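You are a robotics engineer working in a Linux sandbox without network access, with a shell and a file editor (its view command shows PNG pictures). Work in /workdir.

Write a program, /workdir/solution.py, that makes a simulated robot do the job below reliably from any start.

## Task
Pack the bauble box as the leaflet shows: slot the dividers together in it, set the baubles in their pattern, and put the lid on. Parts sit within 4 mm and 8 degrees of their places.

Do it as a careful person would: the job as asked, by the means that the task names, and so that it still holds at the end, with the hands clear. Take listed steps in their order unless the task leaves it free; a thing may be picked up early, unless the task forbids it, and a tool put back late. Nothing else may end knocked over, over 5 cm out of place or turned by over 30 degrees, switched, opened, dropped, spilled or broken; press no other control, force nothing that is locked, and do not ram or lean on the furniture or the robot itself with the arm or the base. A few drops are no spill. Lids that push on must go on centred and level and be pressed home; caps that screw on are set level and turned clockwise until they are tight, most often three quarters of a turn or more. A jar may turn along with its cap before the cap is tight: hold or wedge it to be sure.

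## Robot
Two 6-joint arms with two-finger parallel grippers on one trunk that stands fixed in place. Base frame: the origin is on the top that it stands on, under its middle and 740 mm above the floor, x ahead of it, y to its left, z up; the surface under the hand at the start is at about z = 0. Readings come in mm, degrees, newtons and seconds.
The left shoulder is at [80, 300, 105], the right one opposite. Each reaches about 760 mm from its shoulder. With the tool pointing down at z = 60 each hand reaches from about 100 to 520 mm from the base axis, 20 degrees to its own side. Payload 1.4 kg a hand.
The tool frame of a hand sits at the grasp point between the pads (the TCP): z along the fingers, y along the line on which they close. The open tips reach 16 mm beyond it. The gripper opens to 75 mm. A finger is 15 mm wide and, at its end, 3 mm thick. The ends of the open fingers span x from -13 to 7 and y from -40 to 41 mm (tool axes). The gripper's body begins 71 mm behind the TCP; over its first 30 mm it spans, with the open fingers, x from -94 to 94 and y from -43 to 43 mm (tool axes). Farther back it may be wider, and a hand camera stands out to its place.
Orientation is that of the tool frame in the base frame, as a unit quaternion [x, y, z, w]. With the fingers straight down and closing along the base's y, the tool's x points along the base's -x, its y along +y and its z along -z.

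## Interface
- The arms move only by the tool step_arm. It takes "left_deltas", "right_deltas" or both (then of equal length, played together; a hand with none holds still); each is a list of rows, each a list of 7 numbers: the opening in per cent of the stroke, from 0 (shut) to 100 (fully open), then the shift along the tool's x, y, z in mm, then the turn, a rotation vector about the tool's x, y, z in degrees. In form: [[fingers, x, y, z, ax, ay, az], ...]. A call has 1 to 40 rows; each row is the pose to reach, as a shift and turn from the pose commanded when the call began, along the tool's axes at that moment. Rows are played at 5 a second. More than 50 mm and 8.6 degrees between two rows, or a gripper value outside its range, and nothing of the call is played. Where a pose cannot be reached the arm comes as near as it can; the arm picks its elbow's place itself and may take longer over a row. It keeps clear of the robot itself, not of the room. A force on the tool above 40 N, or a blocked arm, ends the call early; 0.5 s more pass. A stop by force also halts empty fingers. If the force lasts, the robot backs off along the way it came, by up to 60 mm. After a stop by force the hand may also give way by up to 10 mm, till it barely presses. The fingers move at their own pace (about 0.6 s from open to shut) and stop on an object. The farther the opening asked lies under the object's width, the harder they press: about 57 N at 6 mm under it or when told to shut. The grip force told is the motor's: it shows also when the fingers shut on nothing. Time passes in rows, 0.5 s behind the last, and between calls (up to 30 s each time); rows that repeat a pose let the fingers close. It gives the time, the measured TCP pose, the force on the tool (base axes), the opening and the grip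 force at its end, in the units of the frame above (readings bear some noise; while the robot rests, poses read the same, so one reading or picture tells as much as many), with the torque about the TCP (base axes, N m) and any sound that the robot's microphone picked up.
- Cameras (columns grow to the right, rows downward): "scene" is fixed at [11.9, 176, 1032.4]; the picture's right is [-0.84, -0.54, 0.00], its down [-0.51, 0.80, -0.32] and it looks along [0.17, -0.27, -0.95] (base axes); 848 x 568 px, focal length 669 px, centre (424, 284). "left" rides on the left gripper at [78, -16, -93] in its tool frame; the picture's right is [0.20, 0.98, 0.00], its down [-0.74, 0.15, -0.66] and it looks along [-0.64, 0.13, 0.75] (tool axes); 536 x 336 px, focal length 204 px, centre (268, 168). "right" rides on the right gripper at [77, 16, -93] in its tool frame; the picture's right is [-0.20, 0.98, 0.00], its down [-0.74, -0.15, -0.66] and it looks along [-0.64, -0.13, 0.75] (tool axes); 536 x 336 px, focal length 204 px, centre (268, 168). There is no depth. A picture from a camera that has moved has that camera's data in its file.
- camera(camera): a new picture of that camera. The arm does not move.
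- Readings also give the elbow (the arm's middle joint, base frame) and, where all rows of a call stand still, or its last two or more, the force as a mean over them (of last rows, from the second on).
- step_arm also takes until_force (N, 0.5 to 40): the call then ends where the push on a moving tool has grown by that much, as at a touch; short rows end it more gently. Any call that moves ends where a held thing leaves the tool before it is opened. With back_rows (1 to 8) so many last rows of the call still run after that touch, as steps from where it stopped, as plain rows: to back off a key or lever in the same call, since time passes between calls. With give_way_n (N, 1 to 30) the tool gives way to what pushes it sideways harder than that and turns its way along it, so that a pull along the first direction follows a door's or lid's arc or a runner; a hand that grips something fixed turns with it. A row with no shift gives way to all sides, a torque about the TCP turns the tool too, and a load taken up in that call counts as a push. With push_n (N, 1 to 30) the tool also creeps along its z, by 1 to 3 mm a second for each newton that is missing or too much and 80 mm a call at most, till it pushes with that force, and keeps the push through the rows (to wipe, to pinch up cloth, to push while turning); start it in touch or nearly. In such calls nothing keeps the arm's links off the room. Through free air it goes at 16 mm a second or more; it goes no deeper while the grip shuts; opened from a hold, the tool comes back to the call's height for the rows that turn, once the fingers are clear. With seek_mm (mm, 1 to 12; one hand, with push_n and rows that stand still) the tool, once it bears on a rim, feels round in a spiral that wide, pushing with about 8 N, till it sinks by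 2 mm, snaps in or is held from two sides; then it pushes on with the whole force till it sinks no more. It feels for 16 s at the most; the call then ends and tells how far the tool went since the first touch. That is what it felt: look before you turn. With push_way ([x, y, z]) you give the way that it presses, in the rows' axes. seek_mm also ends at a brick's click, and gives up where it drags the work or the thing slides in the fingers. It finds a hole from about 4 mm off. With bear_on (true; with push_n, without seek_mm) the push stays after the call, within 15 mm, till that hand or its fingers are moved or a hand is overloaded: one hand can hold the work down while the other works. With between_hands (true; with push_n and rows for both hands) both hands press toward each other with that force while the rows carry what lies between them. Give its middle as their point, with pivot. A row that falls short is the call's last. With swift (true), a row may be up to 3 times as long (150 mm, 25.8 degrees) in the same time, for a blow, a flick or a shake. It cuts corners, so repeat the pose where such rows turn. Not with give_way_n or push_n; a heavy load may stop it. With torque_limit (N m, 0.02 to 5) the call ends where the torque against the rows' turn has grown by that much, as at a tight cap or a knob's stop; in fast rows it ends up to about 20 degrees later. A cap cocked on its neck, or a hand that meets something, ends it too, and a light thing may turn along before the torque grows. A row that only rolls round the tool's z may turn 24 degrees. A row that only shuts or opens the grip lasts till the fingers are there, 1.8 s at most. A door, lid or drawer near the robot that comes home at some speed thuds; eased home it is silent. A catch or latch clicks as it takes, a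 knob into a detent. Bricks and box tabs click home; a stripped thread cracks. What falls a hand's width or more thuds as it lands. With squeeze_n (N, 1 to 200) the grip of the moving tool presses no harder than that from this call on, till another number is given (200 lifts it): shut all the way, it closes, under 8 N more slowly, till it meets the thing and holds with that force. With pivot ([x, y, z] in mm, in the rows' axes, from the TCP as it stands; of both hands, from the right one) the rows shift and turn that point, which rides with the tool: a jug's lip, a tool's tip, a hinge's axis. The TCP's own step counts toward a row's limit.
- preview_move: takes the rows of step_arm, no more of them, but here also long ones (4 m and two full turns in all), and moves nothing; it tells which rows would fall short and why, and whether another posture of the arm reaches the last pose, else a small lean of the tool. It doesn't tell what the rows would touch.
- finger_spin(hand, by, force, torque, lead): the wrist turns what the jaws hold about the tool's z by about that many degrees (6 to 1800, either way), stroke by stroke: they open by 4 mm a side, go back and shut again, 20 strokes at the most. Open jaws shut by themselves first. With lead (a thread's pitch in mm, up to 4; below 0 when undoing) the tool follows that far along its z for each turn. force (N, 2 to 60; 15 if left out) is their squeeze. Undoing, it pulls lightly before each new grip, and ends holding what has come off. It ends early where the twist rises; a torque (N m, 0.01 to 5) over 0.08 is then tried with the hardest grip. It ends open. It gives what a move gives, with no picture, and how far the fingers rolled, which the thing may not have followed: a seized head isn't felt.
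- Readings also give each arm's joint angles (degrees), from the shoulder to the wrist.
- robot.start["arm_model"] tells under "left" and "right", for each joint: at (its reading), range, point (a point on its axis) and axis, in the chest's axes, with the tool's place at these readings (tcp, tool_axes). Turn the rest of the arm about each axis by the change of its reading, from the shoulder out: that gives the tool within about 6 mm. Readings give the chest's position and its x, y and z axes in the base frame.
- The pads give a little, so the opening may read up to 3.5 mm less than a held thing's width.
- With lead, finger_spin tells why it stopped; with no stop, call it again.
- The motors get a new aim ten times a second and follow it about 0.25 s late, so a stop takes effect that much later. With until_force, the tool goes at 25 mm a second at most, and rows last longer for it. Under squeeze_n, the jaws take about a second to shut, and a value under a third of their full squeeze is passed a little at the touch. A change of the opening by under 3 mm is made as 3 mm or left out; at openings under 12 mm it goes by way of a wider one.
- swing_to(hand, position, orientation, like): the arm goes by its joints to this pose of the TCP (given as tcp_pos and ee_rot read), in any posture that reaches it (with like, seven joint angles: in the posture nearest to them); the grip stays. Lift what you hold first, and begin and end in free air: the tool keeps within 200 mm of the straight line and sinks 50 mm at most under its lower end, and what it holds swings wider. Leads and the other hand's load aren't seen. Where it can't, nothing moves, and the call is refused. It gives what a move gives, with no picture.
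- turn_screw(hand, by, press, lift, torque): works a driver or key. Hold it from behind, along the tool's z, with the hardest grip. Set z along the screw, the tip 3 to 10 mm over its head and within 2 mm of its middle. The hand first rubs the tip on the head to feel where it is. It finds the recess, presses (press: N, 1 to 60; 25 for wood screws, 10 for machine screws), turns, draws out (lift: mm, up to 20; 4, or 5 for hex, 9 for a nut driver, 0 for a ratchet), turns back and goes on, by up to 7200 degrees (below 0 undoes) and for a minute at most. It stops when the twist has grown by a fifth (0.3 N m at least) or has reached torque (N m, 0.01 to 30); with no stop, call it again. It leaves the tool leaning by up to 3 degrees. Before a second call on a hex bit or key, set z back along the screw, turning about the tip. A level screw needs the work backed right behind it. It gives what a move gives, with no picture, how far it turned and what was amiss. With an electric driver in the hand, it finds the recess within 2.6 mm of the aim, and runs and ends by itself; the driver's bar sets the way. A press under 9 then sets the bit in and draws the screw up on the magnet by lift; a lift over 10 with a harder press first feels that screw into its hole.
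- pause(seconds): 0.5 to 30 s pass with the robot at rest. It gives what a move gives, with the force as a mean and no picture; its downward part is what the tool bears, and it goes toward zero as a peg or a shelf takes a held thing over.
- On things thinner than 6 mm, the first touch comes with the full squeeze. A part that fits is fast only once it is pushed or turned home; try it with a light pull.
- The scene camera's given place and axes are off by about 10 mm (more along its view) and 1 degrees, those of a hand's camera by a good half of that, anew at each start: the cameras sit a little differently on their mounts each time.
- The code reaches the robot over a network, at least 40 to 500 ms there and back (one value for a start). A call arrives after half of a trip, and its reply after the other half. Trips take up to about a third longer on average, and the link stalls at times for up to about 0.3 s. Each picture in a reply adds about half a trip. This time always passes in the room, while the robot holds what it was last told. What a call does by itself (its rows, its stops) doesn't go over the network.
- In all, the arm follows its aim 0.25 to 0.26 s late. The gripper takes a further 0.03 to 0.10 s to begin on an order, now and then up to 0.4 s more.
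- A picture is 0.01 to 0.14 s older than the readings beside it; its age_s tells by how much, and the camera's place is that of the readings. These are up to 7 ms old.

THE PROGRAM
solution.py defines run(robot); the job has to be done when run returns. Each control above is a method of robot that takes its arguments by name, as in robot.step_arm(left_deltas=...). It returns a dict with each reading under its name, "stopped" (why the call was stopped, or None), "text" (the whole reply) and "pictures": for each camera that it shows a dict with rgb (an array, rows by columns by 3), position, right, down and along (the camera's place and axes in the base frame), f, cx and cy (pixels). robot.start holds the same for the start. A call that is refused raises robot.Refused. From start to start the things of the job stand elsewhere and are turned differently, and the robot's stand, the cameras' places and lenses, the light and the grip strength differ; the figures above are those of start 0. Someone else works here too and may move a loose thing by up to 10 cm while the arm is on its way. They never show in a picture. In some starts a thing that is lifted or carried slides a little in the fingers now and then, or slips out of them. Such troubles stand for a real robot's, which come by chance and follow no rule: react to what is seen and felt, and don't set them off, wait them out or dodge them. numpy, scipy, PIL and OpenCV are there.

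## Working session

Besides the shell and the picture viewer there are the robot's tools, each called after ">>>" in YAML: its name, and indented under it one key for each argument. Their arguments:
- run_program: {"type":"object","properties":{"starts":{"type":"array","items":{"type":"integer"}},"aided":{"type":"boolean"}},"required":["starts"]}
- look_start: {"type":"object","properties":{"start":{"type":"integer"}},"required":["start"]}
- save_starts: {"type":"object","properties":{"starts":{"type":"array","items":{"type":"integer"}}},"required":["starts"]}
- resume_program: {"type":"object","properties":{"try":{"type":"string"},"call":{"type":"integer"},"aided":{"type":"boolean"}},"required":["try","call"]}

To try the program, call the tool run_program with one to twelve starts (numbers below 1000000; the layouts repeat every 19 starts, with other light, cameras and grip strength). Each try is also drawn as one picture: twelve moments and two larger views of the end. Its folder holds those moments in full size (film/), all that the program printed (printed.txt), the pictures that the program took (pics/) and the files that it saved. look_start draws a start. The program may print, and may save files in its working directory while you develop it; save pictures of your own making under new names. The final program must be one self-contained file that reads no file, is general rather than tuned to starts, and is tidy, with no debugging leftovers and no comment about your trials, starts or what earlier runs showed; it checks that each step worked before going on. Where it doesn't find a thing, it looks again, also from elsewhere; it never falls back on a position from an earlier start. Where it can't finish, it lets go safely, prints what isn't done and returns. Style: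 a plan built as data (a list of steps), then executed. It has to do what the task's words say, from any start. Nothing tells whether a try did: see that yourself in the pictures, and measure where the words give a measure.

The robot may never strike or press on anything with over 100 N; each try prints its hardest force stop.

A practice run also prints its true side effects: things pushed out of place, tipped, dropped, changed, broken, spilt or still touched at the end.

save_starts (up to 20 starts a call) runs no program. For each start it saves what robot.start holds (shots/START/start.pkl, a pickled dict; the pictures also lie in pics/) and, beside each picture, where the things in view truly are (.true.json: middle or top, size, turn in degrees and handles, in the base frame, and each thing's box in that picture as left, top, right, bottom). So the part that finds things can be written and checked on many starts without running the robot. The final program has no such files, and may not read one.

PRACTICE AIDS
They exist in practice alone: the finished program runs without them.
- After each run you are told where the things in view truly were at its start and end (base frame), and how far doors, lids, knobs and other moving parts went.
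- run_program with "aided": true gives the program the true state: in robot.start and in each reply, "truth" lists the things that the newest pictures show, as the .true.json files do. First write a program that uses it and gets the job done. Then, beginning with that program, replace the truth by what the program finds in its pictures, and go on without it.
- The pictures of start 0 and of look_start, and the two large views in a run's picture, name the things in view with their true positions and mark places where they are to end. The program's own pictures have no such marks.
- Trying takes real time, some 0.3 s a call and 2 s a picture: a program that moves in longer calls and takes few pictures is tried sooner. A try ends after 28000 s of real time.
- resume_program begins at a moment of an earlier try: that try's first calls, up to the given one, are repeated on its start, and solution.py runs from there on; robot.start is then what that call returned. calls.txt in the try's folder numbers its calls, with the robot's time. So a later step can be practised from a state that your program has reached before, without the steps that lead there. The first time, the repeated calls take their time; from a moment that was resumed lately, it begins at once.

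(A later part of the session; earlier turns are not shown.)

```bash
cd /workdir; cat src/things.py src/dev.py
```

```text
Jaws = collections.namedtuple("Jaws", "open release squeeze least most")


class Thing:
    """A part of the job at the pose where it was last seen. A hold is a tool pose in the part's own frame."""

    HEADROOM = 4.0

    def __init__(self, colour, pose, doubt=0.0):
        self.colour, self.pose, self.doubt, self.failures, self.tried = colour, pose, doubt, 0, []
        self.name, self.askew = f"the {colour} {self.NAME}", False

    @property
    def place(self):
        return self.pose[:3, 3]

    def merge(self, other):
        """Takes in another sighting of the same part; true if it has moved."""
        shifted = np.linalg.norm(other.place - self.place) > 3.0 + 2.0 * (self.doubt + other.doubt)
        if shifted or other.doubt < 1.3 * self.doubt:
            self.pose, self.doubt = other.pose, other.doubt
        return shifted

    def lay(self, pose):
        self.pose, self.doubt = pose, 3.0

    def lift(self, pose):
        """How far the part has to rise from a pose to pass over everything."""
        return ALL_BELOW + self.HEADROOM - (apply(pose, self.COVER[:, :3])[..., 2] - self.COVER[:, 3]).min(axis=-1)

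    def shunned(self, poses):
        """A cost for tool poses that are turned much like those with which it couldn't be taken."""
        return sum(40.0 * ramp(np.sum(poses[..., :3, :3] * old[:3, :3], axis=(-1, -2)), 2.85, 3.0) for old in self.tried)

    def past_helping(self):
        return self.failures + len(self.tried) >= 5

    def missing(self, view, solids):
        """Whether the picture shows its place without it."""
        spots, eye = apply(self.pose, self.SPOTS), view.pose[:3, 3]
        pixels = view.project(spots)
        sight = view.clear(pixels) & (solids.gaps(np.linspace(spots, eye, 60)[1:]) > 0).all(axis=0)
        if np.linalg.norm(self.place - eye) > 400 or sight.mean() < 0.6:
            return False
        return sample(cv2.dilate(view.shade(self.colour), np.ones((5, 5), np.uint8)), pixels)[sight].mean() < 0.15

    def sights(self):
        return -UP[None]

    def sure(self):
        return True

    def clamped(self, in_hand):
        return in_hand

    @staticmethod
    def set_down(arm, pose):
        return come_down(arm, pose, 14.0)


class Divider(Thing):
    NAME, JAWS, DISTANCES = "divider", Jaws(30.0, 14.0, 200, 0.6, 6.0), (190, 230, 280)
    SAME = frame(rz([0.0, 180.0]))
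    COVER = np.array([[x, 0, z, 6] for x in np.linspace(-63, 63, 7) for z in (6, 34)], float)
    CORNERS = grid((-DIVIDER_HALF, DIVIDER_HALF), (-DIVIDER_THICK, DIVIDER_THICK), (0, DIVIDER_HEIGHT)).T
    SPOTS = grid((-55, -40, -8, 8, 40, 55), (0,), (24, 34)).T

    @classmethod
    def find(cls, world, view, colour):
        return [cls(colour, levelled(fit.place, GROOVE_FLOOR), np.linalg.norm(fit.pose[:3, 3]) / 200)
                for fit in find_dividers(view, colour, world.open_ground(view, cls))]

    @staticmethod
    def solids(pose):
        return [block(pose, (DIVIDER_HALF, DIVIDER_THICK), DIVIDER_HEIGHT)]

    def sights(self):
        return np.array([unit(side * 0.75 * self.pose[:3, 1] - UP) for side in (-1, 1)])

    def edge_on(self, view):
        return abs(unit(apply(inverse(self.pose), view.pose[:3, 3]))[1]) < 0.3

    def missing(self, view, solids):
        return not self.edge_on(view) and super().missing(view, solids)

    def refit(self, world, view):
        """Measures the part anew in a close picture; false if that fails."""
        if self.edge_on(view):
            return False
        if world.in_box(self.place):
            return self.fit_top(view)
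        fit = fit_standing_divider(view, self.pose, self.colour, (5, 3, 2), 5.0)
        if fit is not None:
            self.pose = levelled(fit.place, GROOVE_FLOOR)
        return fit is not None

    def fit_top(self, view):
        """Measures it by its top edge alone, as in the box, where it is free only in height."""
        guess = inverse(view.pose) @ self.pose
        top = [edge for edge in divider_edges(self.colour, 0.0)(guess) if edge.out[2] > 0]
        fit = Fit(view, guess, top, [0.1, 4.0, 0.1, 0.1, 0.1, 8.0], (9, 4, 2), view.covered())
        if fit.support > 0.5:
            self.pose = fit.place
        return fit.support > 0.5

    @staticmethod
    def holds():
        """Holds by the top edge, and their costs: the camera should have the near end in sight."""
        pitch, along = grid(range(-25, 51, 5), range(-12, 13, 4))
        turn = hand_turn(0 * pitch, pitch)
        holds = frame(turn, np.c_[along, 0 * along, 23 + 0 * along] - turn @ [1.0, 0.0, 16.0])
        near_end = apply(inverse(holds), [-DIVIDER_HALF, 0, 25])[:, 0]
        return holds, np.abs(pitch - 8) / 8 + 5 * ramp(near_end, 58, 72)

    def clamped(self, in_hand):
        """The pads lay a flat part into their own plane."""
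        normal = in_hand[:3, 1]
        onto = np.array([0.0, np.sign(normal[1]), 0.0])
        return frame(rot(unit(np.cross(normal, onto)) * angle_between(normal, onto)) @ in_hand[:3, :3],
                     in_hand[:3, 3] * [1, 0, 1])

    def in_hand(self, view, guess):
        """The held part in the tool frame, as the hand's picture has it."""
        self.seen, self.fit = fit_held_divider(view, guess, self.colour, [0.5, 6.0, 0.4, 6.0, 0.4, 3.0])
        slid = self.seen is not None and (np.abs(offset_from(guess, self.seen)[[1, 3, 5]]) > [3.0, 2.5, 4.5]).any()
        return self.clamped(self.seen) if slid and (view.tool @ guess)[2, 3] > BOARD_TOP else guess

    @staticmethod
    def set_down(arm, pose):
        return slide_home(arm, pose, 16.0, (3.0,), 4.0, 6.0)

    @staticmethod
    def set_in(arm, put):
        return slide_home(arm, put, 55.0, (43.0, 29.0, 10.0), 7.0, 7.0)

    def sits(self, world, place):
        """Whether its top edge runs where it should."""
        ends, earlier = np.outer([-1, 1], [60.0 if self.colour == "red" else LANE, 0, 0]), []
        for _ in range(3):
            self.pose = place
            view, box = world.look_at_box(apply(place, DIVIDER_HEIGHT * UP), (200, 240, 290), self.sights(), earlier)
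            earlier.append(view.sight)
            self.pose = box @ place
            if self.fit_top(view) and np.abs(apply(inverse(box @ place) @ self.pose, ends)[:, 2]).max() < 3.5:
                return True
        return False


class Bauble(Thing):
    NAME, JAWS, DISTANCES = "bauble", Jaws(22.0, 18.0, 12, 5.0, 13.0), (150, 175, 200, 240, 290)
    SAME = frame(rz(np.arange(0.0, 360.0, 10.0)))
    COVER = np.array([[0, 0, 0, BALL]], float)
    CORNERS = (BALL + 1) * unit(grid(*[(-1, -0.4, 0.4, 1)] * 3).T)
    SPOTS, UNDER_FINGERS = grid(*[(-7, 7)] * 3).T, 19.8

    def __init__(self, colour, pose, doubt):
        super().__init__(colour, pose, doubt)
        self.evidence = np.zeros(len(CAP_AXES))

    @classmethod
    def find(cls, world, view, colour):
        return [cls(colour, frame(None, sphere.centre), sphere.doubt / 2)
                for sphere in find_spheres(view, colour, world.open_ground(view, cls)) if world.rested(sphere)]

    @property
    def axis(self):
        return self.pose[:3, 2]

    def merge(self, other):
        turn, shifted = self.pose[:3, :3], super().merge(other)
        self.pose = frame(turn, self.place)
        if shifted:
            self.lay(other.pose)
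        return shifted

    def lay(self, pose):
        super().lay(pose)
        self.evidence = np.zeros(len(CAP_AXES))

    @staticmethod
    def solids(pose):
        return [ball(pose[:3, 3], BALL), ball(apply(pose, 19.5 * UP), 6.0)]

    @property
    def tilt(self):
        return angle_between(self.axis, UP)

    def sights(self):
        """From above at first; then toward the cap, which can be placed well only against the ball."""
        return -unit(1.1 * UP + self.axis)[None]

    def refit(self, world, view):
        """Measures its place, and adds to the evidence on where its cap points."""
        sphere, boxed = Sphere(view, self.place, self.colour, 0.3, hidden=world.hider(view)), world.in_box(self.place)
        self.sound = sphere.sound(ON_TABLE, BOARD_TOP + BALL), round(sphere.sight, 2), round(sphere.support, 2), round(float(sphere.filled), 2)
        if world.rested(sphere):
            self.merge(Bauble(self.colour, frame(None, sphere.centre), sphere.doubt / 2))
        elif boxed and occupant(view, self.place, world.hider(view)) == self.colour:
            sphere.centre = self.place
        else:
            return False
        if not boxed or angle_between(sphere.ray, -UP) < 30.0:
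            self.evidence = self.evidence + cap_evidence(sphere, 24.0 if boxed else 34.0, boxed)
        axis = best_axis(self.evidence) if self.evidence.any() else self.axis
        upright = angle_between(axis, UP) < (5.0 if world.rest_height(self.place) == IN_DIMPLE else 15.0)
        self.pose, self.doubt = frame(turn_onto(UP if upright else axis), sphere.centre), sphere.doubt / 2
        return True

    def sure(self):
        return self.evidence.max() > 1.7

    @staticmethod
    def holds():
        """Holds by the cap, with the fingers' corners down on the ball, and their costs."""
        pitch = np.arange(10.0, 56.0, 5.0)
        back = np.interp(pitch, [10, 22, 35, 45, 55], [4.8, 4.2, 3.2, 2.0, 0.6])
        turn = hand_turn(0 * pitch, pitch)
        holds = frame(turn, np.c_[-back, 0 * back, 17.3 + 0 * back] - turn @ (FINGER_END * [1, 0, 1]))
        return holds, ((pitch - 18) / 9) ** 2

    def in_hand(self, view, guess):
        centre = apply(view.tool, guess[:3, 3])
        sphere = Sphere(view, centre, self.colour, 0.3)
        if sphere.support < 0.5 or sphere.filled < 0.5:
            return guess
        along = (centre - sphere.free) @ sphere.ray * sphere.doubt ** 2 / (sphere.doubt ** 2 + 1.0)
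        if view.opening < self.JAWS.most:
            spoke = sphere.free + along * sphere.ray - apply(view.tool, FINGER_END * [1, 0, 1])
            along += 0.3 * np.clip((self.UNDER_FINGERS - np.linalg.norm(spoke)) / max(unit(spoke) @ sphere.ray, 0.4), -3, 3)
        return frame(guess[:3, :3], apply(inverse(view.tool), sphere.free + along * sphere.ray))

    @staticmethod
    def set_in(arm, put):
        return come_down(arm, moved(put, 1.0 * UP), 42.0, 10.0)

    def sits(self, world, place):
        """Whether its cap stands up over the middle of its cell."""
        evidence, earlier = 0.0, []
        for _ in range(3):
            view, box = world.look_at_box(place[:3, 3], self.DISTANCES, earlier=earlier)
            earlier.append(view.sight)
            self.lay(box @ place)
            sphere = Sphere(view, self.place, self.colour)
            sphere.centre = self.place
            evidence = evidence + cap_evidence(sphere, 16.0, True)
            self.report = angle_between(best_axis(evidence), UP), evidence.max()
            if evidence.max() > 1.5 and CAP_MIDDLE * np.linalg.norm(best_axis(evidence)[:2]) < 3.6:
                return True
        return False


class Lid(Thing):
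    NAME, JAWS, DISTANCES = "lid", Jaws(44.0, 36.0, 40, 18.0, 27.0), (220, 260, 310)
    SAME, HEADROOM = frame(rz([0.0, 90.0, 180.0, 270.0])), 38.0
    COVER = np.array([[x, y, 10, 10] for x in np.linspace(-67, 67, 5) for y in np.linspace(-67, 67, 5)], float)
    CORNERS = np.vstack([[KNOB_HEIGHT * UP + KNOB * grid(*[(-1, 1)] * 3).T],
                         apply(SAME, grid((LID_WINDOW, LID_HALF), (-LID_HALF, LID_HALF), (0, LID_TOP)).T),
                         apply(SAME, grid((0, LID_HALF), (-RIBBON, RIBBON), (LID_TOP - 2, LID_TOP)).T)])
    SPOTS = apply(SAME, [[68, y, LID_TOP] for y in (-50, -25, 25, 50)]).reshape(-1, 3)

    @classmethod
    def find(cls, world, view, colour):
        fit = find_lid(view)
        return [] if fit is None else [cls(colour, fit.place, np.linalg.norm(fit.pose[:3, 3]) / 200)]

    @staticmethod
    def solids(pose):
        return [block(pose, (LID_HALF, LID_HALF), LID_TOP), ball(apply(pose, KNOB_HEIGHT * UP), KNOB)]

    def refit(self, world, view):
        fit = fit_lid(view, self.pose, (4, 4, 6, 10, 10, 6))
        if fit is not None:
            self.pose = fit.place
        return fit is not None

    @staticmethod
    def holds():
        """Holds by the knob, and their costs."""
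        heading, pitch = grid(range(0, 90, 10), range(0, 41, 5))
        turn = hand_turn(heading, pitch)
        return frame(turn, KNOB_HEIGHT * UP - turn @ [0.0, 0.0, 8.0]), pitch / 6

    def in_hand(self, view, guess):
        fit = fit_lid(view, view.tool @ guess, (6, 6, 6, 5, 5, 5))
        return guess if fit is None else inverse(view.tool) @ fit.place

    @staticmethod
    def set_in(arm, put):
        return slide_home(arm, put, 22.0, (10.0,), 22.0, 4.0)

    def sits(self, world, place):
        """Whether it lies level, as deep as it goes."""
        self.pose, earlier = world.box @ place, []
        for _ in range(3):
            view = world.look_at(apply(self.pose, LID_TOP * UP), self.DISTANCES, earlier=earlier)
            earlier.append(view.sight)
            if self.refit(world, view):
                corners = apply(self.pose @ self.SAME, [LID_HALF, LID_HALF, 0.0])[:, 2] - place[2, 3]
                self.report = corners
                return np.abs(corners).max() < 3.5
        return False


import pickle, time, builtins, traceback
np.set_printoptions(precision=1, suppress=True, linewidth=200)
_log = None
def log(*a):
    builtins.print(f'{SPY.t:6.1f} #{SPY.n} p{SPY.pics}', *a, file=_log); _log.flush()
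class Keeper(pickle.Pickler):
    def persistent_id(s, o):
        if o is SPY or o is SPY._r: return 'robot'
        if isinstance(o, type) and globals().get(o.__name__) is o: return 'G:' + o.__name__
        if isinstance(o, Step): return f'S:{PLAN.index(o)}'
        if callable(o) and not isinstance(o, type) and getattr(o, '__name__', '') == 'misses_of': return 'none'
def print(*a):
    builtins.print(*a); log('PRINT', *a)
    try: Keeper(open(f'state{SPY.n}.pkl', 'wb')).dump(SPY.W)
    except Exception as e: log('nodump', repr(e))
class Spy:
    """development only: logs every call"""
    def __init__(s, robot):
        s._r, s.start, s.Refused = robot, robot.start, robot.Refused
        s.truth, s.t, s.last = robot.start.get('truth'), robot.start['t'], robot.start
        s.f = open('log.pkl', 'wb'); s.calls = open('moves.pkl', 'wb'); s.n = 0; s.tags = []; s.W = None; s.pics = 0
    def __getattr__(s, name):
        def call(**kw):
            r = getattr(s._r, name)(**kw); s.n += 1; tag = '/'.join(s.tags[-2:])
            s.t = r.get('t', s.t)
            if name == 'camera':
                s.truth = r.get('truth'); c = kw['camera']; a = s.W.arms.get(c)
                pickle.dump(dict(tag=tag, cam=c, call=s.n, pic=r['pictures'][c], truth=s.truth, read=a and a.read, slack=a and a.slack, tool=a and a.pose,
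                    camera=a and a.pose @ a.mount, given=a and a.given_mount, opening=a and a.opening, box=s.W.box,
                    held=a and a.held and (a.held.thing.name, a.held.in_hand)), s.f); s.f.flush(); s.pics += 1
            elif name != 'preview_move':
                s.last = r
                pickle.dump((s.n, name, tag, kw, {k: v for k, v in r.items() if k not in ('pictures', 'truth')}), s.calls); s.calls.flush()
                extra = [l for l in r['text'].split('\n') if l and not l.startswith(('left_', 'right_', 'chest', 't:', 'stops so far', 'head pan')) and 'joints allow' not in l]
                if extra or r.get('stopped'): log('   !', r.get('stopped'), *extra)
            return r
        return call
def true_of(thing, pose):
    T = [t for t in SPY.truth or [] if thing.NAME in t['name'] and 'box' not in t['name'] and (thing.NAME == 'lid' or thing.colour in t['name'])]
    if not T: return ''
    c = apply(pose, [0, 0, {'divider': 20, 'bauble': 3, 'lid': 21}[thing.NAME]])
    t = min(T, key=lambda t: np.linalg.norm(t['centre'] - c))
    yaw = '' if thing.NAME == 'bauble' else f" dyaw {wrap(yaw_of(pose) - t['yaw'], 90):.1f}"
    return f"| est-true {c - t['centre']} tilt {angle_between(pose[:3, 2], UP):.0f}/{t['tilt']}{yaw}"
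def in_box(thing, place):
    B = [t for t in SPY.truth or [] if t['name'] == 'bauble box']
    if not B: return ''
    yaw = yaw_of(SPY.W.box); box = flat_pose(*B[0]['centre'][:2], 0, yaw + wrap(B[0]['yaw'] - yaw, 90))
    return 'SLOT' + true_of(thing, box @ place)
def spy_on(owner, name, after=None, tag=True):
    f = owner[name] if isinstance(owner, dict) else getattr(owner, name)
    def g(*a, **k):
        if tag: SPY.tags.append(name)
        r = 'EXC'
        try:
            r = f(*a, **k); return r
        finally:
            if tag: SPY.tags.pop()
            if after:
                try: after(r, *a, **k)
                except Exception as e: log('devlog', name, repr(e))
    if isinstance(owner, dict): owner[name] = g
    else: setattr(owner, name, g)
def _box(r, W, view, **k):
    B = [t for t in SPY.truth or [] if t['name'] == 'bauble box']
    if r is None: log('    box not seen')
    elif not B or np.linalg.norm(r[:2, 3] - B[0]['centre'][:2]) > 2 or abs(r[2, 3]) > 1.5: log('    box', r[:3, 3], f'yaw {yaw_of(r):.1f} tilt {angle_between(r[:3, 2], UP):.1f} lanes {W.lanes:.1f}', *[(t['centre'], t['yaw']) for t in B])
def _held(r, g):
    p = g.arm.pose @ g.in_hand; t = g.thing; x = ''
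    if t.NAME == 'divider': x = f"fit {None if t.seen is None else offset_from(g.in_hand, t.seen)} sup {t.fit.support:.2f} {t.fit.hits}"
    log('    held', f'open {g.arm.opening}', g.in_hand[:3, 3], true_of(t, p), x)
def _line(r, arm, *poses, **k):
    if SPY.tags[-1:] and SPY.tags[-1] in ('slide_home', 'wiggle', 'come_down') and np.abs(arm.pose[:3, 3] - poses[-1][:3, 3]).max() > 3.5: log('      line', SPY.tags[-1], f'z {poses[-1][2, 3]:.0f} miss', arm.pose[:3, 3] - poses[-1][:3, 3], offset_from(poses[-1], arm.pose)[:3], 'F', arm.force)
_run = run
def run(robot):
    global SPY, _log
    _log = open('dev.txt', 'w'); SPY = Spy(robot); G = globals()
    init = World.__init__
    def init2(W, *a): SPY.W = W; init(W, *a)
    World.__init__ = init2
    spy_on(World, 'calibrate'); spy_on(World, 'search')
    spy_on(World, 'survey', lambda r, W: [log('known', t.name, t.place, true_of(t, t.pose)) for t in W.loose] + [log('leaflet', W.leaflet_foot, 'left edge', W.left_edge)])
    spy_on(World, 'see_box', _box, False)
    spy_on(World, 'inspect', lambda r, W, t: log('  inspect', t.name, r, t.place, true_of(t, t.pose)))
    spy_on(G, 'pick', lambda r, W, g: log('  pick', r, g.arm.side, g.thing.name, f'cost {g.cost:.0f} rel {angle_between(g.in_hand[:3, 2], -UP):.0f} open {g.arm.opening}', g.arm.joints))
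    spy_on(Grasp, 'look', _held, False)
    spy_on(G, 'bring_over', lambda r, W, g, p: log('  over', r is not None, g.arm.joints)); spy_on(G, 'put_down', lambda r, *a: log('  put_down', r))
    spy_on(G, 'roll_back', lambda r, *a: log('  roll_back', r)); spy_on(G, 'relay', lambda r, *a: log('  relay', r)); spy_on(G, 'come_down', lambda r, arm, pose, *a: log('     down', arm.pose[:3, 3] - pose[:3, 3]))
    spy_on(G, 'empty_dimple', lambda r, v, d: log('    dimple', d, r))
    spy_on(G, 'slide_home', lambda r, *a: log('  slide_home', r)); spy_on(G, 'wiggle'); spy_on(Arm, 'line', _line, False)
    spy_on(Arm, 'press', lambda r, arm, *a: log('      press', r[:3, 3], 'after', arm.pose[:3, 3]))
    for K in (Divider, Bauble, Lid):
        spy_on(K, 'refit', lambda r, t, W, v: log('    refit', r, t.place, true_of(t, t.pose), f'raw {angle_between(best_axis(t.evidence), UP):.0f} ev {t.evidence.max():.2f} ' + ' '.join(map(str, t.sound))if t.NAME == 'bauble' else ''), False)
        spy_on(K, 'sits', lambda r, t, W, p: log('  sits', r, getattr(t, 'report', ''), in_box(t, p)))
    def stop(r, W, s):
        if SPY.pics > 220: raise SystemError('too long')
    _note = World.note
    def note(W, v): stop(0, 0, 0); _note(W, v)
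    World.note = note
    spy_on(G, 'do', lambda r, W, s: log('STEP', s.name, r)); spy_on(World, 'box_stays', lambda r, W, v: log('    stays', r)); spy_on(G, 'recover', lambda r, *a, **k: log('  recover', r))
    if robot.start['t'] > 50:
        def resumed(W):
            W.calibrate(); T = {}
            for arm in W.arms.values():
                W.go(arm, np.array([10.0, 0, 95, 70, 90, 0])); arm.look(); T.update({(t['name'], tuple(t['centre'])): t for t in SPY.truth})
            SPY.camera(camera='scene'); T.update({(t['name'], tuple(t['centre'])): t for t in SPY.truth})
            B = [t for t in T.values() if t['name'] == 'bauble box'][0]; W.box = flat_pose(*B['centre'][:2], 0, B['yaw']); W.lanes = 1.0
            for step in PLAN:
                c = apply(W.box @ step.place, [0, 0, {'divider': 20, 'bauble': 3, 'lid': 21}[step.kind.NAME]])
                if any(step.kind.NAME in t['name'] and 'box' not in t['name'] and np.linalg.norm(c - t['centre']) < 6 for t in T.values()):
                    W.packed[step] = step.kind(step.colour, W.box @ step.place, 1.0); W.done.add(step)
            for t in json.load(open(f"/workdir/shots/{int(os.getcwd().split('start')[-1].split('_')[0]) % 19}/pics/000_scene.true.json"))['things']:
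                if 'divider' in t['name']: W.loose.append(Divider(t['name'].split()[0], flat_pose(*t['centre'][:2], 6, t['yaw'])))
            W.place_board('red'); W.place_board('green'); W.loose = []
            log('resumed with', len(W.packed), W.boards.keys()); W.search(W.all_known, 8)
        import json, os
        World.survey = resumed
    if robot.start['t'] > 50:
        SPY.start = dict(robot.start); SPY.start['pictures'] = {}
        for c in ('left', 'right'):
            r = robot.camera(camera=c); SPY.start['pictures'][c] = r['pictures'][c]
            for k, v in r.items():
                if k != 'pictures': SPY.start.setdefault(k, v)
        log('start keys', list(SPY.start))
    try: _run(SPY)
    except Exception: print(traceback.format_exc())
    builtins.print('end t', SPY.t, 'pics', SPY.pics)
```

```bash
cd /workdir; cat src/world.py src/plan.py src/solids.py
```

```text
PARKED = np.array([-40.0, -15.0, 100.0, 70.0, 90.0, 0.0])
ROBOT_FEET = [rod([0, 0, 0], [-20, 0, 700], 45)] + [rod([60, y, 0], [60, y, 70], 45) for y in (-300, 300)]
ROBOT_FEET += [rod([60, y - 80, 0], [60, y + 80, 0], 50) for y in (-300, 300)]
BOARD_HALF, BOARD_TO_GROOVES = (140.0, 105.0), 96.0
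DIMPLES = grid((14, -48, -110), (-64, 0, 64), (IN_DIMPLE,)).T


def bump(place, width):
    """A weight for each cell of the map that falls off around a place."""
    return np.exp(-0.5 * np.sum(((MAP - np.asarray(place)[:2]) / width) ** 2, axis=2))


def levelled(pose, z=0.0):
    return flat_pose(pose[0, 3], pose[1, 3], z, yaw_of(pose))


class World:
    """The arms, and what is known of the things on the table."""

    def __init__(self, robot, parts):
        self.robot, self.calibration, self.parts = robot, Calibration(), parts
        self.arms = {side: Arm(robot, side) for side in ("left", "right")}
        self.box, self.lanes, self.boards, self.leaflet_foot, self.left_edge = None, 0.0, {}, 450.0, 580.0
        self.loose, self.packed, self.done, self.dimples, self.unread, self.disturbed = [], {}, set(), [], [], False
        self.unseen, self.wood, self.lookouts = bump((300, 50), (170, 380)), np.zeros(MAP.shape[:2]), []
        for arm in self.arms.values():
            arm.fellow = self.arms["left" if arm.side == "right" else "right"]
            self.calibration.enrol(arm)
            self.calibration.see_tips(arm, View(robot.start["pictures"][arm.side]))

    def fixtures(self):
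        """The table, the leaflet's slope, the walls behind and beside the table, and the robot's own feet."""
        return [block(frame(None, [300, 0, -100]), (900, 900), 100),
                block(frame(ry(18), [self.leaflet_foot + 10, 100, 0]), (10, 900), 290),
                block(frame(None, [self.leaflet_foot + 290, 0, 0]), (100, 900), 900),
                block(frame(None, [300, self.left_edge + 85, 0]), (900, 100), 900),
                *ROBOT_FEET]

    def overhead(self, arm):
        """What an arm keeps clear of on its way above the table."""
        return Solids(self.fixtures() + [block(frame(), (900, 900), ALL_BELOW)] + arm.fellow.solids(arm.fellow.joints))

    def around(self, without=None, extra=()):
        """What a hand keeps clear of down among the things."""
        items = self.fixtures() + [block(board, BOARD_HALF, BOARD_TOP) for board in self.boards.values()] + list(extra)
        items += [(self.box @ frame(None, (low + high) / 2), (high - low) / 2, 0.0) for low, high in np.array(wall_blocks())]
        items += [solid for thing in self.loose if thing is not without for solid in thing.solids(thing.pose)]
        items += [solid for step, thing in self.packed.items() if thing is not without
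                  for solid in thing.solids(self.box @ step.place)]
        return Solids(items)

    def beside(self, arm, without=None):
        """The same, with the other arm parked."""
        return self.around(without, arm.fellow.solids(PARKED))

    def hider(self, view):
        """A test for the points that the box's walls or its dividers hide in a picture."""
        blocks, back = wall_blocks(), inverse(self.box)
        for step in self.packed:
            if step.kind is Divider:
                corners = apply(step.place, Divider.CORNERS)
                blocks.append([corners.min(axis=0), corners.max(axis=0)])
        return lambda points: shadowed(apply(back, points), apply(back, view.pose[:3, 3]), blocks)

    def in_box(self, place):
        return np.abs(apply(inverse(self.box), place)[:2]).max() < BOX_INNER

    def lies_at(self, thing, step):
        return np.linalg.norm(thing.place - apply(self.box, step.place[:3, 3])) < 15.0

    def held(self):
        """The grasp of the hand that holds a part, if one does."""
        return self.arms["left"].held or self.arms["right"].held

    def rest_height(self, place):
        """How high the centre of a bauble lies that rests at a place."""
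        if self.in_box(place):
            return IN_BOX
        if any(np.linalg.norm(dimple[:2] - place[:2]) < 12 for dimple in self.dimples):
            return IN_DIMPLE
        on_board = any((np.abs(apply(inverse(board), place)[:2]) < BOARD_HALF).all() for board in self.boards.values())
        return BOARD_TOP + BALL if on_board else ON_TABLE

    def park(self, arm):
        if np.abs(arm.joints - PARKED).max() > 5.0:
            arm.go(PARKED, self.overhead(arm))

    def go(self, arm, goal, **options):
        """Takes an arm through free air, with the other one out of its way."""
        self.park(arm.fellow)
        arm.go(goal, self.overhead(arm), **options)

    def look_at(self, target, distances, sights=(-UP,), earlier=(), rays=(15, 24)):
        """Pictures a target along one of the sights, as nearly as may be, and not along the earlier ones."""
        options = []
        for arm in [self.held().arm] if self.held() else self.arms.values():
            solids = Solids(self.fixtures() + [block(frame(), (900, 900), ALL_BELOW)] + arm.fellow.solids(PARKED))
            q, sight, distance = viewpoints(arm, target, solids, distances, rays)
            cost = 0.5 * angle_between(sight[:, None], np.array(sights)).min(axis=1) + 0.15 * distance
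            cost += 3.0 * (travel(arm.joints, q) + travel(arm.fellow.joints, PARKED))
            for old in earlier:
                cost += 1.2 * np.maximum((12.0 if self.box is not None and self.in_box(target) else 32.0) - angle_between(sight, old), 0.0)
            options += [(cost.min(), arm.side, q[np.argmin(cost)])] if len(q) else []
        if not options:
            raise Failure("no camera can get a view of that place")
        _, side, goal = min(options)
        self.go(self.arms[side], goal)
        view = self.arms[side].look()
        view.sight = unit(target - view.pose[:3, 3])
        return view

    def calibrate(self):
        """Learns both arms' errors from views of the box, and gives the views."""
        views = []
        for arm in self.arms.values():
            arm.swing(arm.joints)
        for arm in self.arms.values():
            self.park(arm.fellow)
            done, taken, lost = [], 0, self.box is None
            places = itertools.cycle([(320, 60), (300, 200), (300, -100), (200, 60), (400, 60)])
            for distance in (380, 200, 300, 220, 260, 200, 330, 240, 300, 200, 280, 340):
                target = np.r_[next(places), BOX_HEIGHT] if lost else self.box[:3, 3] + BOX_HEIGHT * UP
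                q, sight, _ = viewpoints(arm, target, self.overhead(arm), [380] if lost else [distance, distance + 90], [20])
                if not len(q):
                    continue
                novelty = np.min([np.linalg.norm((q - old) * [1, 1, 1, 0.7, 1, 0.4], axis=1) for old in done]
                                 + [np.full(len(q), 55.0)], axis=0)
                done.append(q[np.argmax(novelty - 0.6 * angle_between(sight, -UP) - 6.0 * travel(arm.joints, q))])
                self.go(arm, done[-1])
                views.append(arm.look())
                self.calibration.see_tips(arm, views[-1])
                fit = find_box(views[-1], rough=True)
                lost = fit is None and (self.box is None or not lost)
                if fit is not None:
                    taken += self.calibration.see_box(arm, fit)
                    self.box = levelled(arm.pose @ arm.mount @ fit.pose)
                if taken >= (3 if arm.side == "left" else 4):
                    break
            if taken < 2:
                raise Failure(f"the {arm.side} camera didn't find the box")
        for view in views:
            view.tool = view.arm.errors.tool(*view.state)
            view.pose = view.tool @ view.arm.mount
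        return views

    def see_box(self, view, anywhere=True):
        """The box as this picture has it, or None; keeps track of its place and of the way that its guides run."""
        fit = fit_box(view, self.box, False, (10, 5, 3, 2), True) if self.wanted(Divider, "green") == 0 else None
        fit = fit or fit_box(view, self.box, False, (10, 5, 3, 2)) or (find_box(view) if anywhere else None)
        if fit is None:
            return None
        place = fit.place @ frame(rz(90.0 * np.round(wrap(yaw_of(self.box) - yaw_of(fit.place)) / 90.0)))
        if not self.packed:
            (red, seen), (other_red, other_seen) = (lane_redness(view, place @ frame(rz(turn))) for turn in (0, 90))
            self.lanes = min(self.lanes, 1.0) + red / (seen + 10.0) - other_red / (other_seen + 10.0)
            if self.lanes < 0.0:
                place, self.lanes = place @ frame(rz(90)), -self.lanes
        self.box = levelled(place)
        return place

    def box_stays(self, view):
        """Whether a picture from close by still shows the box where it was."""
        fit = fit_box(view, self.box, False, (10, 5, 3, 2))
        return fit is not None and np.linalg.norm(fit.place[:3, 3] - self.box[:3, 3]) < 12.0

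    def look_at_box(self, spot=(0.0, 0.0, BOX_HEIGHT), distances=(200, 240, 290), sights=(-UP,), earlier=()):
        """A picture of a spot in the box, and the box as it has it. The sights are given in the box's axes."""
        earlier, wide = list(earlier), False
        for _ in range(6):
            target = apply(self.box, spot)
            view = self.look_at(target, (330, 390) if wide else distances, sights @ self.box[:3, :3].T, earlier)
            place = self.see_box(view)
            if place is not None and not wide and np.linalg.norm(apply(place, spot) - target) < 25.0:
                self.see_cells(view, place)
                return view, place
            wide, earlier = place is None, earlier + [view.sight] * (place is None)
        raise Failure("the box isn't to be seen")

    def see_cells(self, view, box):
        """Takes note of baubles that have fallen into the box."""
        if self.wanted(Divider, "green") == 0:
            for step in self.parts:
                if step.kind is Bauble and step not in self.packed:
                    centre = apply(box, step.place[:3, 3])
                    colour = occupant(view, centre, self.hider(view))
                    if colour and len(self.known(Bauble, colour)) < self.wanted(Bauble, colour):
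                        self.take_in(Bauble(colour, frame(None, centre), 3.0))

    def lose(self, thing):
        """Forgets a part that isn't where it was; it is looked for around there."""
        self.loose = [other for other in self.loose if other is not thing]
        self.unseen += bump(thing.place, 90.0)

    def wanted(self, kind, colour):
        """How many such parts are still to be packed."""
        return sum(step.kind is kind and step.colour == colour and step not in self.packed for step in self.parts)

    def known(self, kind, colour):
        return [thing for thing in self.loose if isinstance(thing, kind) and thing.colour == colour]

    def open_ground(self, view, kind):
        """The cells of the map on which such a loose part may be looked for in this picture."""
        spots = np.dstack([MAP, np.full(MAP.shape[:2], 24.0)])
        taken = ROBOT_FEET + [block(self.box, (BOX_HALF + 8,) * 2, 60)]
        taken += [ball(apply(lid.pose, 10 * UP), 45.0) for lid in self.known(Lid, "pink")]
        if kind is Bauble:
            taken += [block(thing.pose, (DIVIDER_HALF, 8.0), 60) for thing in self.loose if isinstance(thing, Divider)]
        if len(self.boards) == 2:
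            middle = np.mean([board[1, 3] for board in self.boards.values()])
            taken.append(block(frame(None, [self.leaflet_foot + 200, middle, 0]), (200, 270), 60))
        return (Solids(taken).gaps(spots) > 6.0) & (np.linalg.norm(spots - view.pose[:3, 3], axis=2) < 480)

    def see_table(self, view):
        """Keeps track of how far the table is known to reach, and of where it has been looked over."""
        table, sight = view.from_above(np.float32(view.table), 0.0)
        rows = np.nonzero((cv2.erode(table, np.ones((3, 3), np.uint8)) > 0.9).sum(axis=0) > 15)[0]
        self.left_edge = max([self.left_edge, *MAP[0, rows, 1]])
        distance = np.linalg.norm(np.dstack([MAP, 0 * table]) - view.pose[:3, 3], axis=2)
        self.unseen *= 1.0 - 0.85 * cv2.erode(sight, np.ones((17, 17), np.uint8)) * ramp(-distance, -520, -380)
        wood = view.from_above(view.shade("wood"), BOARD_TOP)[0]
        self.wood = np.maximum(self.wood, cv2.erode(wood, np.ones((3, 3), np.uint8)))

    def note(self, view):
        """Brings what is known of the loose parts up to date with a picture. Baubles wait till the boards are known."""
        other = view.arm.fellow.solids(view.other_joints, 0.0)
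        for thing in self.loose:
            if thing.missing(view, self.around(thing, other)):
                self.lose(thing)
        sorts = dict.fromkeys((step.kind, step.colour) for step in self.parts if step not in self.packed)
        for kind, colour in sorted(sorts, key=lambda sort: sort[0] is Bauble):
            if kind is Bauble and len(self.boards) < 2:
                self.unread.append(view)
                break
            for thing in kind.find(self, view, colour):
                if Solids(other).gaps(np.linspace(thing.place, view.pose[:3, 3], 20)).min() > 0:
                    self.take_in(thing)
            if kind is Divider and not any(step.colour == colour for step in self.packed):
                self.place_board(colour)

    def take_in(self, thing):
        for old in self.known(type(thing), thing.colour):
            if isinstance(thing, Lid) or np.linalg.norm(old.place - thing.place) < 30.0:
                return old.merge(thing)
        self.loose.append(thing)

    def rested(self, sphere):
        """Sets a sighted bauble down on what lies under it; false if its outline speaks against every such place."""
        heights = np.array([IN_DIMPLE, IN_BOX, ON_TABLE, BOARD_TOP + BALL])
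        heights = [z for z in heights if self.rest_height(sphere.at_height(z, 0.0)) == z and sphere.sound(z, z)]
        if heights:
            sphere.centre = sphere.at_height(min(heights, key=lambda z: abs(z - sphere.free[2])))
        return bool(heights) or (sphere.doubt < 2.0 and sphere.sound(ON_TABLE, ALL_BELOW))

    def place_board(self, colour):
        """Two dividers in their grooves tell where their board and its dimples are; the leaflet stands behind."""
        for first, second in itertools.combinations(self.known(Divider, colour), 2):
            if np.abs(np.abs(apply(inverse(first.pose), second.place)) - [0, 48, 0]).max() < 8:
                yaw = np.mean([wrap(yaw_of(divider.pose) + 90.0, 180.0) for divider in (first, second)])
                middle = flat_pose(*(first.place + second.place)[:2] / 2, 0.0, yaw)
                self.boards[colour] = middle @ frame(None, [-BOARD_TO_GROOVES, 0, 0])
                self.leaflet_foot = max(apply(board, [158.0, 0, 0])[0] for board in self.boards.values())
                if colour == "green":
                    self.dimples = list(apply(self.boards[colour], DIMPLES))

    def inspect(self, thing):
        """Looks closely at a loose part; one that can't be made out there is forgotten."""
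        earlier, seen = [], False
        for _ in range(3):
            view = self.look_at(thing.place, thing.DISTANCES, thing.sights(), earlier)
            earlier.append(view.sight)
            self.note(view)
            if thing not in self.loose:
                return False
            seen = thing.refit(self, view) or seen
            if seen and thing.sure():
                break
        if not seen:
            self.lose(thing)
        return seen

    def search(self, enough, looks=12):
        """Looks over the table, each time where least is known of it, until enough is found."""
        for _ in range(looks):
            if enough():
                break
            for board in self.boards.values():
                self.wood *= (np.abs((MAP - board[:2, 3]) @ board[:2, :2]) > np.add(BOARD_HALF, 25.0)).any(axis=2)
            ground = (MAP[..., 0] < self.leaflet_foot + 20) & (MAP[..., 1] < self.left_edge + 60)
            weight = cv2.GaussianBlur(np.float32((self.unseen + 3.0 * self.wood) * ground), (0, 0), 20.0)
            spot = np.r_[MAP[np.unravel_index(np.argmax(weight), weight.shape)], 20.0]
            earlier = [sight for old, sight in self.lookouts if np.linalg.norm(old - spot) < 130]
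            self.unseen *= 1.0 - 0.5 * bump(spot, 70.0)
            self.wood *= 1.0 - 0.5 * bump(spot, 70.0)
            try:
                view = self.look_at(spot, (270, 310, 360), [unit([0.4, 0.0, -1.0])], earlier[-3:], (20, 28))
            except Failure:
                continue
            self.lookouts.append((spot, view.sight))
            self.see_box(view, anywhere=False)
            self.see_table(view)
            self.note(view)
        return enough()

    def all_known(self):
        return all(len(self.known(step.kind, step.colour)) >= self.wanted(step.kind, step.colour) for step in self.parts)

    def survey(self):
        """Finds the box, then the boards by their dividers, then the other parts."""
        views = self.calibrate()
        self.unseen = bump(self.box[:3, 3] + [40, 0, 0], (170, 330))
        for view in views:
            self.see_box(view)
            self.see_table(view)
            self.note(view)
        self.unseen = np.sqrt(self.unseen * bump(self.box[:3, 3] + [40, 0, 0], (170, 330)))
        if not self.search(lambda: len(self.boards) == 2, 20):
            raise Failure("the dividers aren't to be found")
        while self.unread:
            self.note(self.unread.pop(0))
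        self.search(self.all_known, 6)


ALL_BELOW = 64.0


def viewpoints(arm, target, solids, distances, rays, leans=(-20, 0, 20)):
    """Joint angles from which the camera has the target in view, with the way and the distance that it looks."""
    bearing = bearing_of(target - arm.chain.base)
    turn, pitch, lean, distance, ray = grid(range(-120, 121, 20), range(-20, 41, 10), leans, distances, rays)
    axes = hand_turn(bearing + turn, pitch, lean)
    sight = np.c_[-np.sin(np.radians(ray)), 0 * ray, np.cos(np.radians(ray))]
    reach = arm.mount[:3, 3] + distance[:, None] * sight
    q = arm.chain.solve(frame(axes, target - (axes @ reach[..., None])[..., 0]))
    sight = (axes @ sight[..., None])[..., 0]
    keep = (arm.margin(q) > 3.0) & (q[:, 1] > -40.0) & (angle_between(sight, -UP) < 62.0)
    if keep.any():
        keep[keep] = arm.clearance(q[keep], solids) > 8.0
    return q[keep], sight[keep], distance[keep]


def travel(start, q):
    """About how many seconds the way between joint angles takes."""
    turns = np.abs(q - start)
    return np.maximum((turns / Arm.JOINT_PACE).max(axis=-1), (turns[..., 0] + turns[..., 5]) / 10) / 5


def effort(arm, poses, lifts, solids, opening):
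    """The cost of working at each tool pose, coming down on it from so far above; infinite where that can't be done."""
    flat, lifts = poses.reshape(-1, 4, 4), np.broadcast_to(lifts, poses.shape[:-2]).ravel()
    q = np.array([arm.chain.solve(arm.above(flat, share * lifts)) for share in (0.0, 0.12, 0.25, 0.6, 1.0)])
    margin, cost = arm.margin(q).min(axis=0), np.full(len(flat), np.inf)
    keep = (margin > 1.5) & (flat[:, 2, 2] < -0.5) & (np.abs(flat[:, 2, 1]) < 0.5)
    if keep.any():
        gap = arm.clearance(q[::2, keep], solids, opening, loaded=False).min(axis=0)
        strain = np.abs(q[0, keep, 4] - 90) / 15 + np.abs(q[0, keep, 5]) / 60 + 8 * ramp(-q[0, keep, 2], -70, -28) ** 2
        strain += 3 * ramp(np.linalg.norm((flat[keep, :3, 3] - arm.chain.base)[:, :2], axis=1), 400, 560)
        cost[keep] = np.where(gap > 0.0, 8 * ramp(-margin[keep], -10, 0) ** 2 + 20 * ramp(-gap, -7, 0) ** 2 + strain
                              + 12 * np.abs(flat[keep, 2, 1]), np.inf)
    return cost.reshape(poses.shape[:-2])


class Solids:
    """Blocks with rounded edges, each a pose, half sizes and a radius, to keep clear of."""

    def __init__(self, items):
        poses, halves, radii = zip(*items)
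        self.back, self.halves, self.radii = inverse(np.array(poses)), np.array(halves, float), np.array(radii, float)

    def gaps(self, points):
        """Distance from each point to the nearest solid."""
        flat = np.reshape(points, (-1, 3)).astype(np.float32)
        least = np.full(len(flat), np.inf, np.float32)
        low, high = flat.min(axis=0), flat.max(axis=0)
        for back, half, radius in zip(self.back, self.halves, self.radii):
            middle = np.maximum(np.abs(apply(back, (low + high) / 2)) - half, 0.0)
            if np.linalg.norm(middle) - radius > np.linalg.norm(high - low) / 2 + 110.0:
                continue
            x, y, z = np.abs(np.float32(back[:3, :3]) @ flat.T + np.float32(back[:3, 3:])) - np.float32(half)[:, None]
            outside = np.sqrt(np.maximum(x, 0) ** 2 + np.maximum(y, 0) ** 2 + np.maximum(z, 0) ** 2)
            least = np.minimum(least, outside + np.minimum(np.maximum(np.maximum(x, y), z), 0) - np.float32(radius))
        return least.reshape(np.shape(points)[:-1])


def ball(centre, radius):
    return frame(None, centre), (0, 0, 0), radius


def rod(a, b, radius):
    a, b = np.asarray(a, float), np.asarray(b, float)
    return frame(turn_onto(b - a), (a + b) / 2), (0, 0, np.linalg.norm(b - a) / 2), radius


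def block(pose, half, height):
    """A block that stands on the origin of its pose."""
    return pose @ frame(None, [0, 0, height / 2]), (half[0], half[1], height / 2), 0.0


def hand_balls(opening, sign):
    """Balls (x, y, z, radius) in the tool frame that cover the hand: its body, then its fingers."""
    body = [[x, y, -80, 16] for x in (-80, -42, -5) for y in (-50, -17, 17, 50)]
    body += [[-44, 0, -118, 36], [-44, 0, -166, 44], [82, 18 * sign, -119, 28], [42, 8 * sign, -125, 18]]
    plate = [[4, 14, 2], [-2.5, 14, 2], [5, 7, 2], [-7.5, 7, 2], [5, -1, 2.5], [-13, -1, 2.5],
             [4, -10, 4], [-19, -10, 4], [4, -20, 5], [-27, -19, 5], [0, -32, 8], [-37, -28, 8],
             [-2, -52, 12], [-35, -50, 12], [-66, -50, 12]]
    fingers = [[x, side * (opening / 2 + radius - 0.5), z, radius] for x, z, radius in plate for side in (-1, 1)]
    return np.array(body + fingers, float)
```

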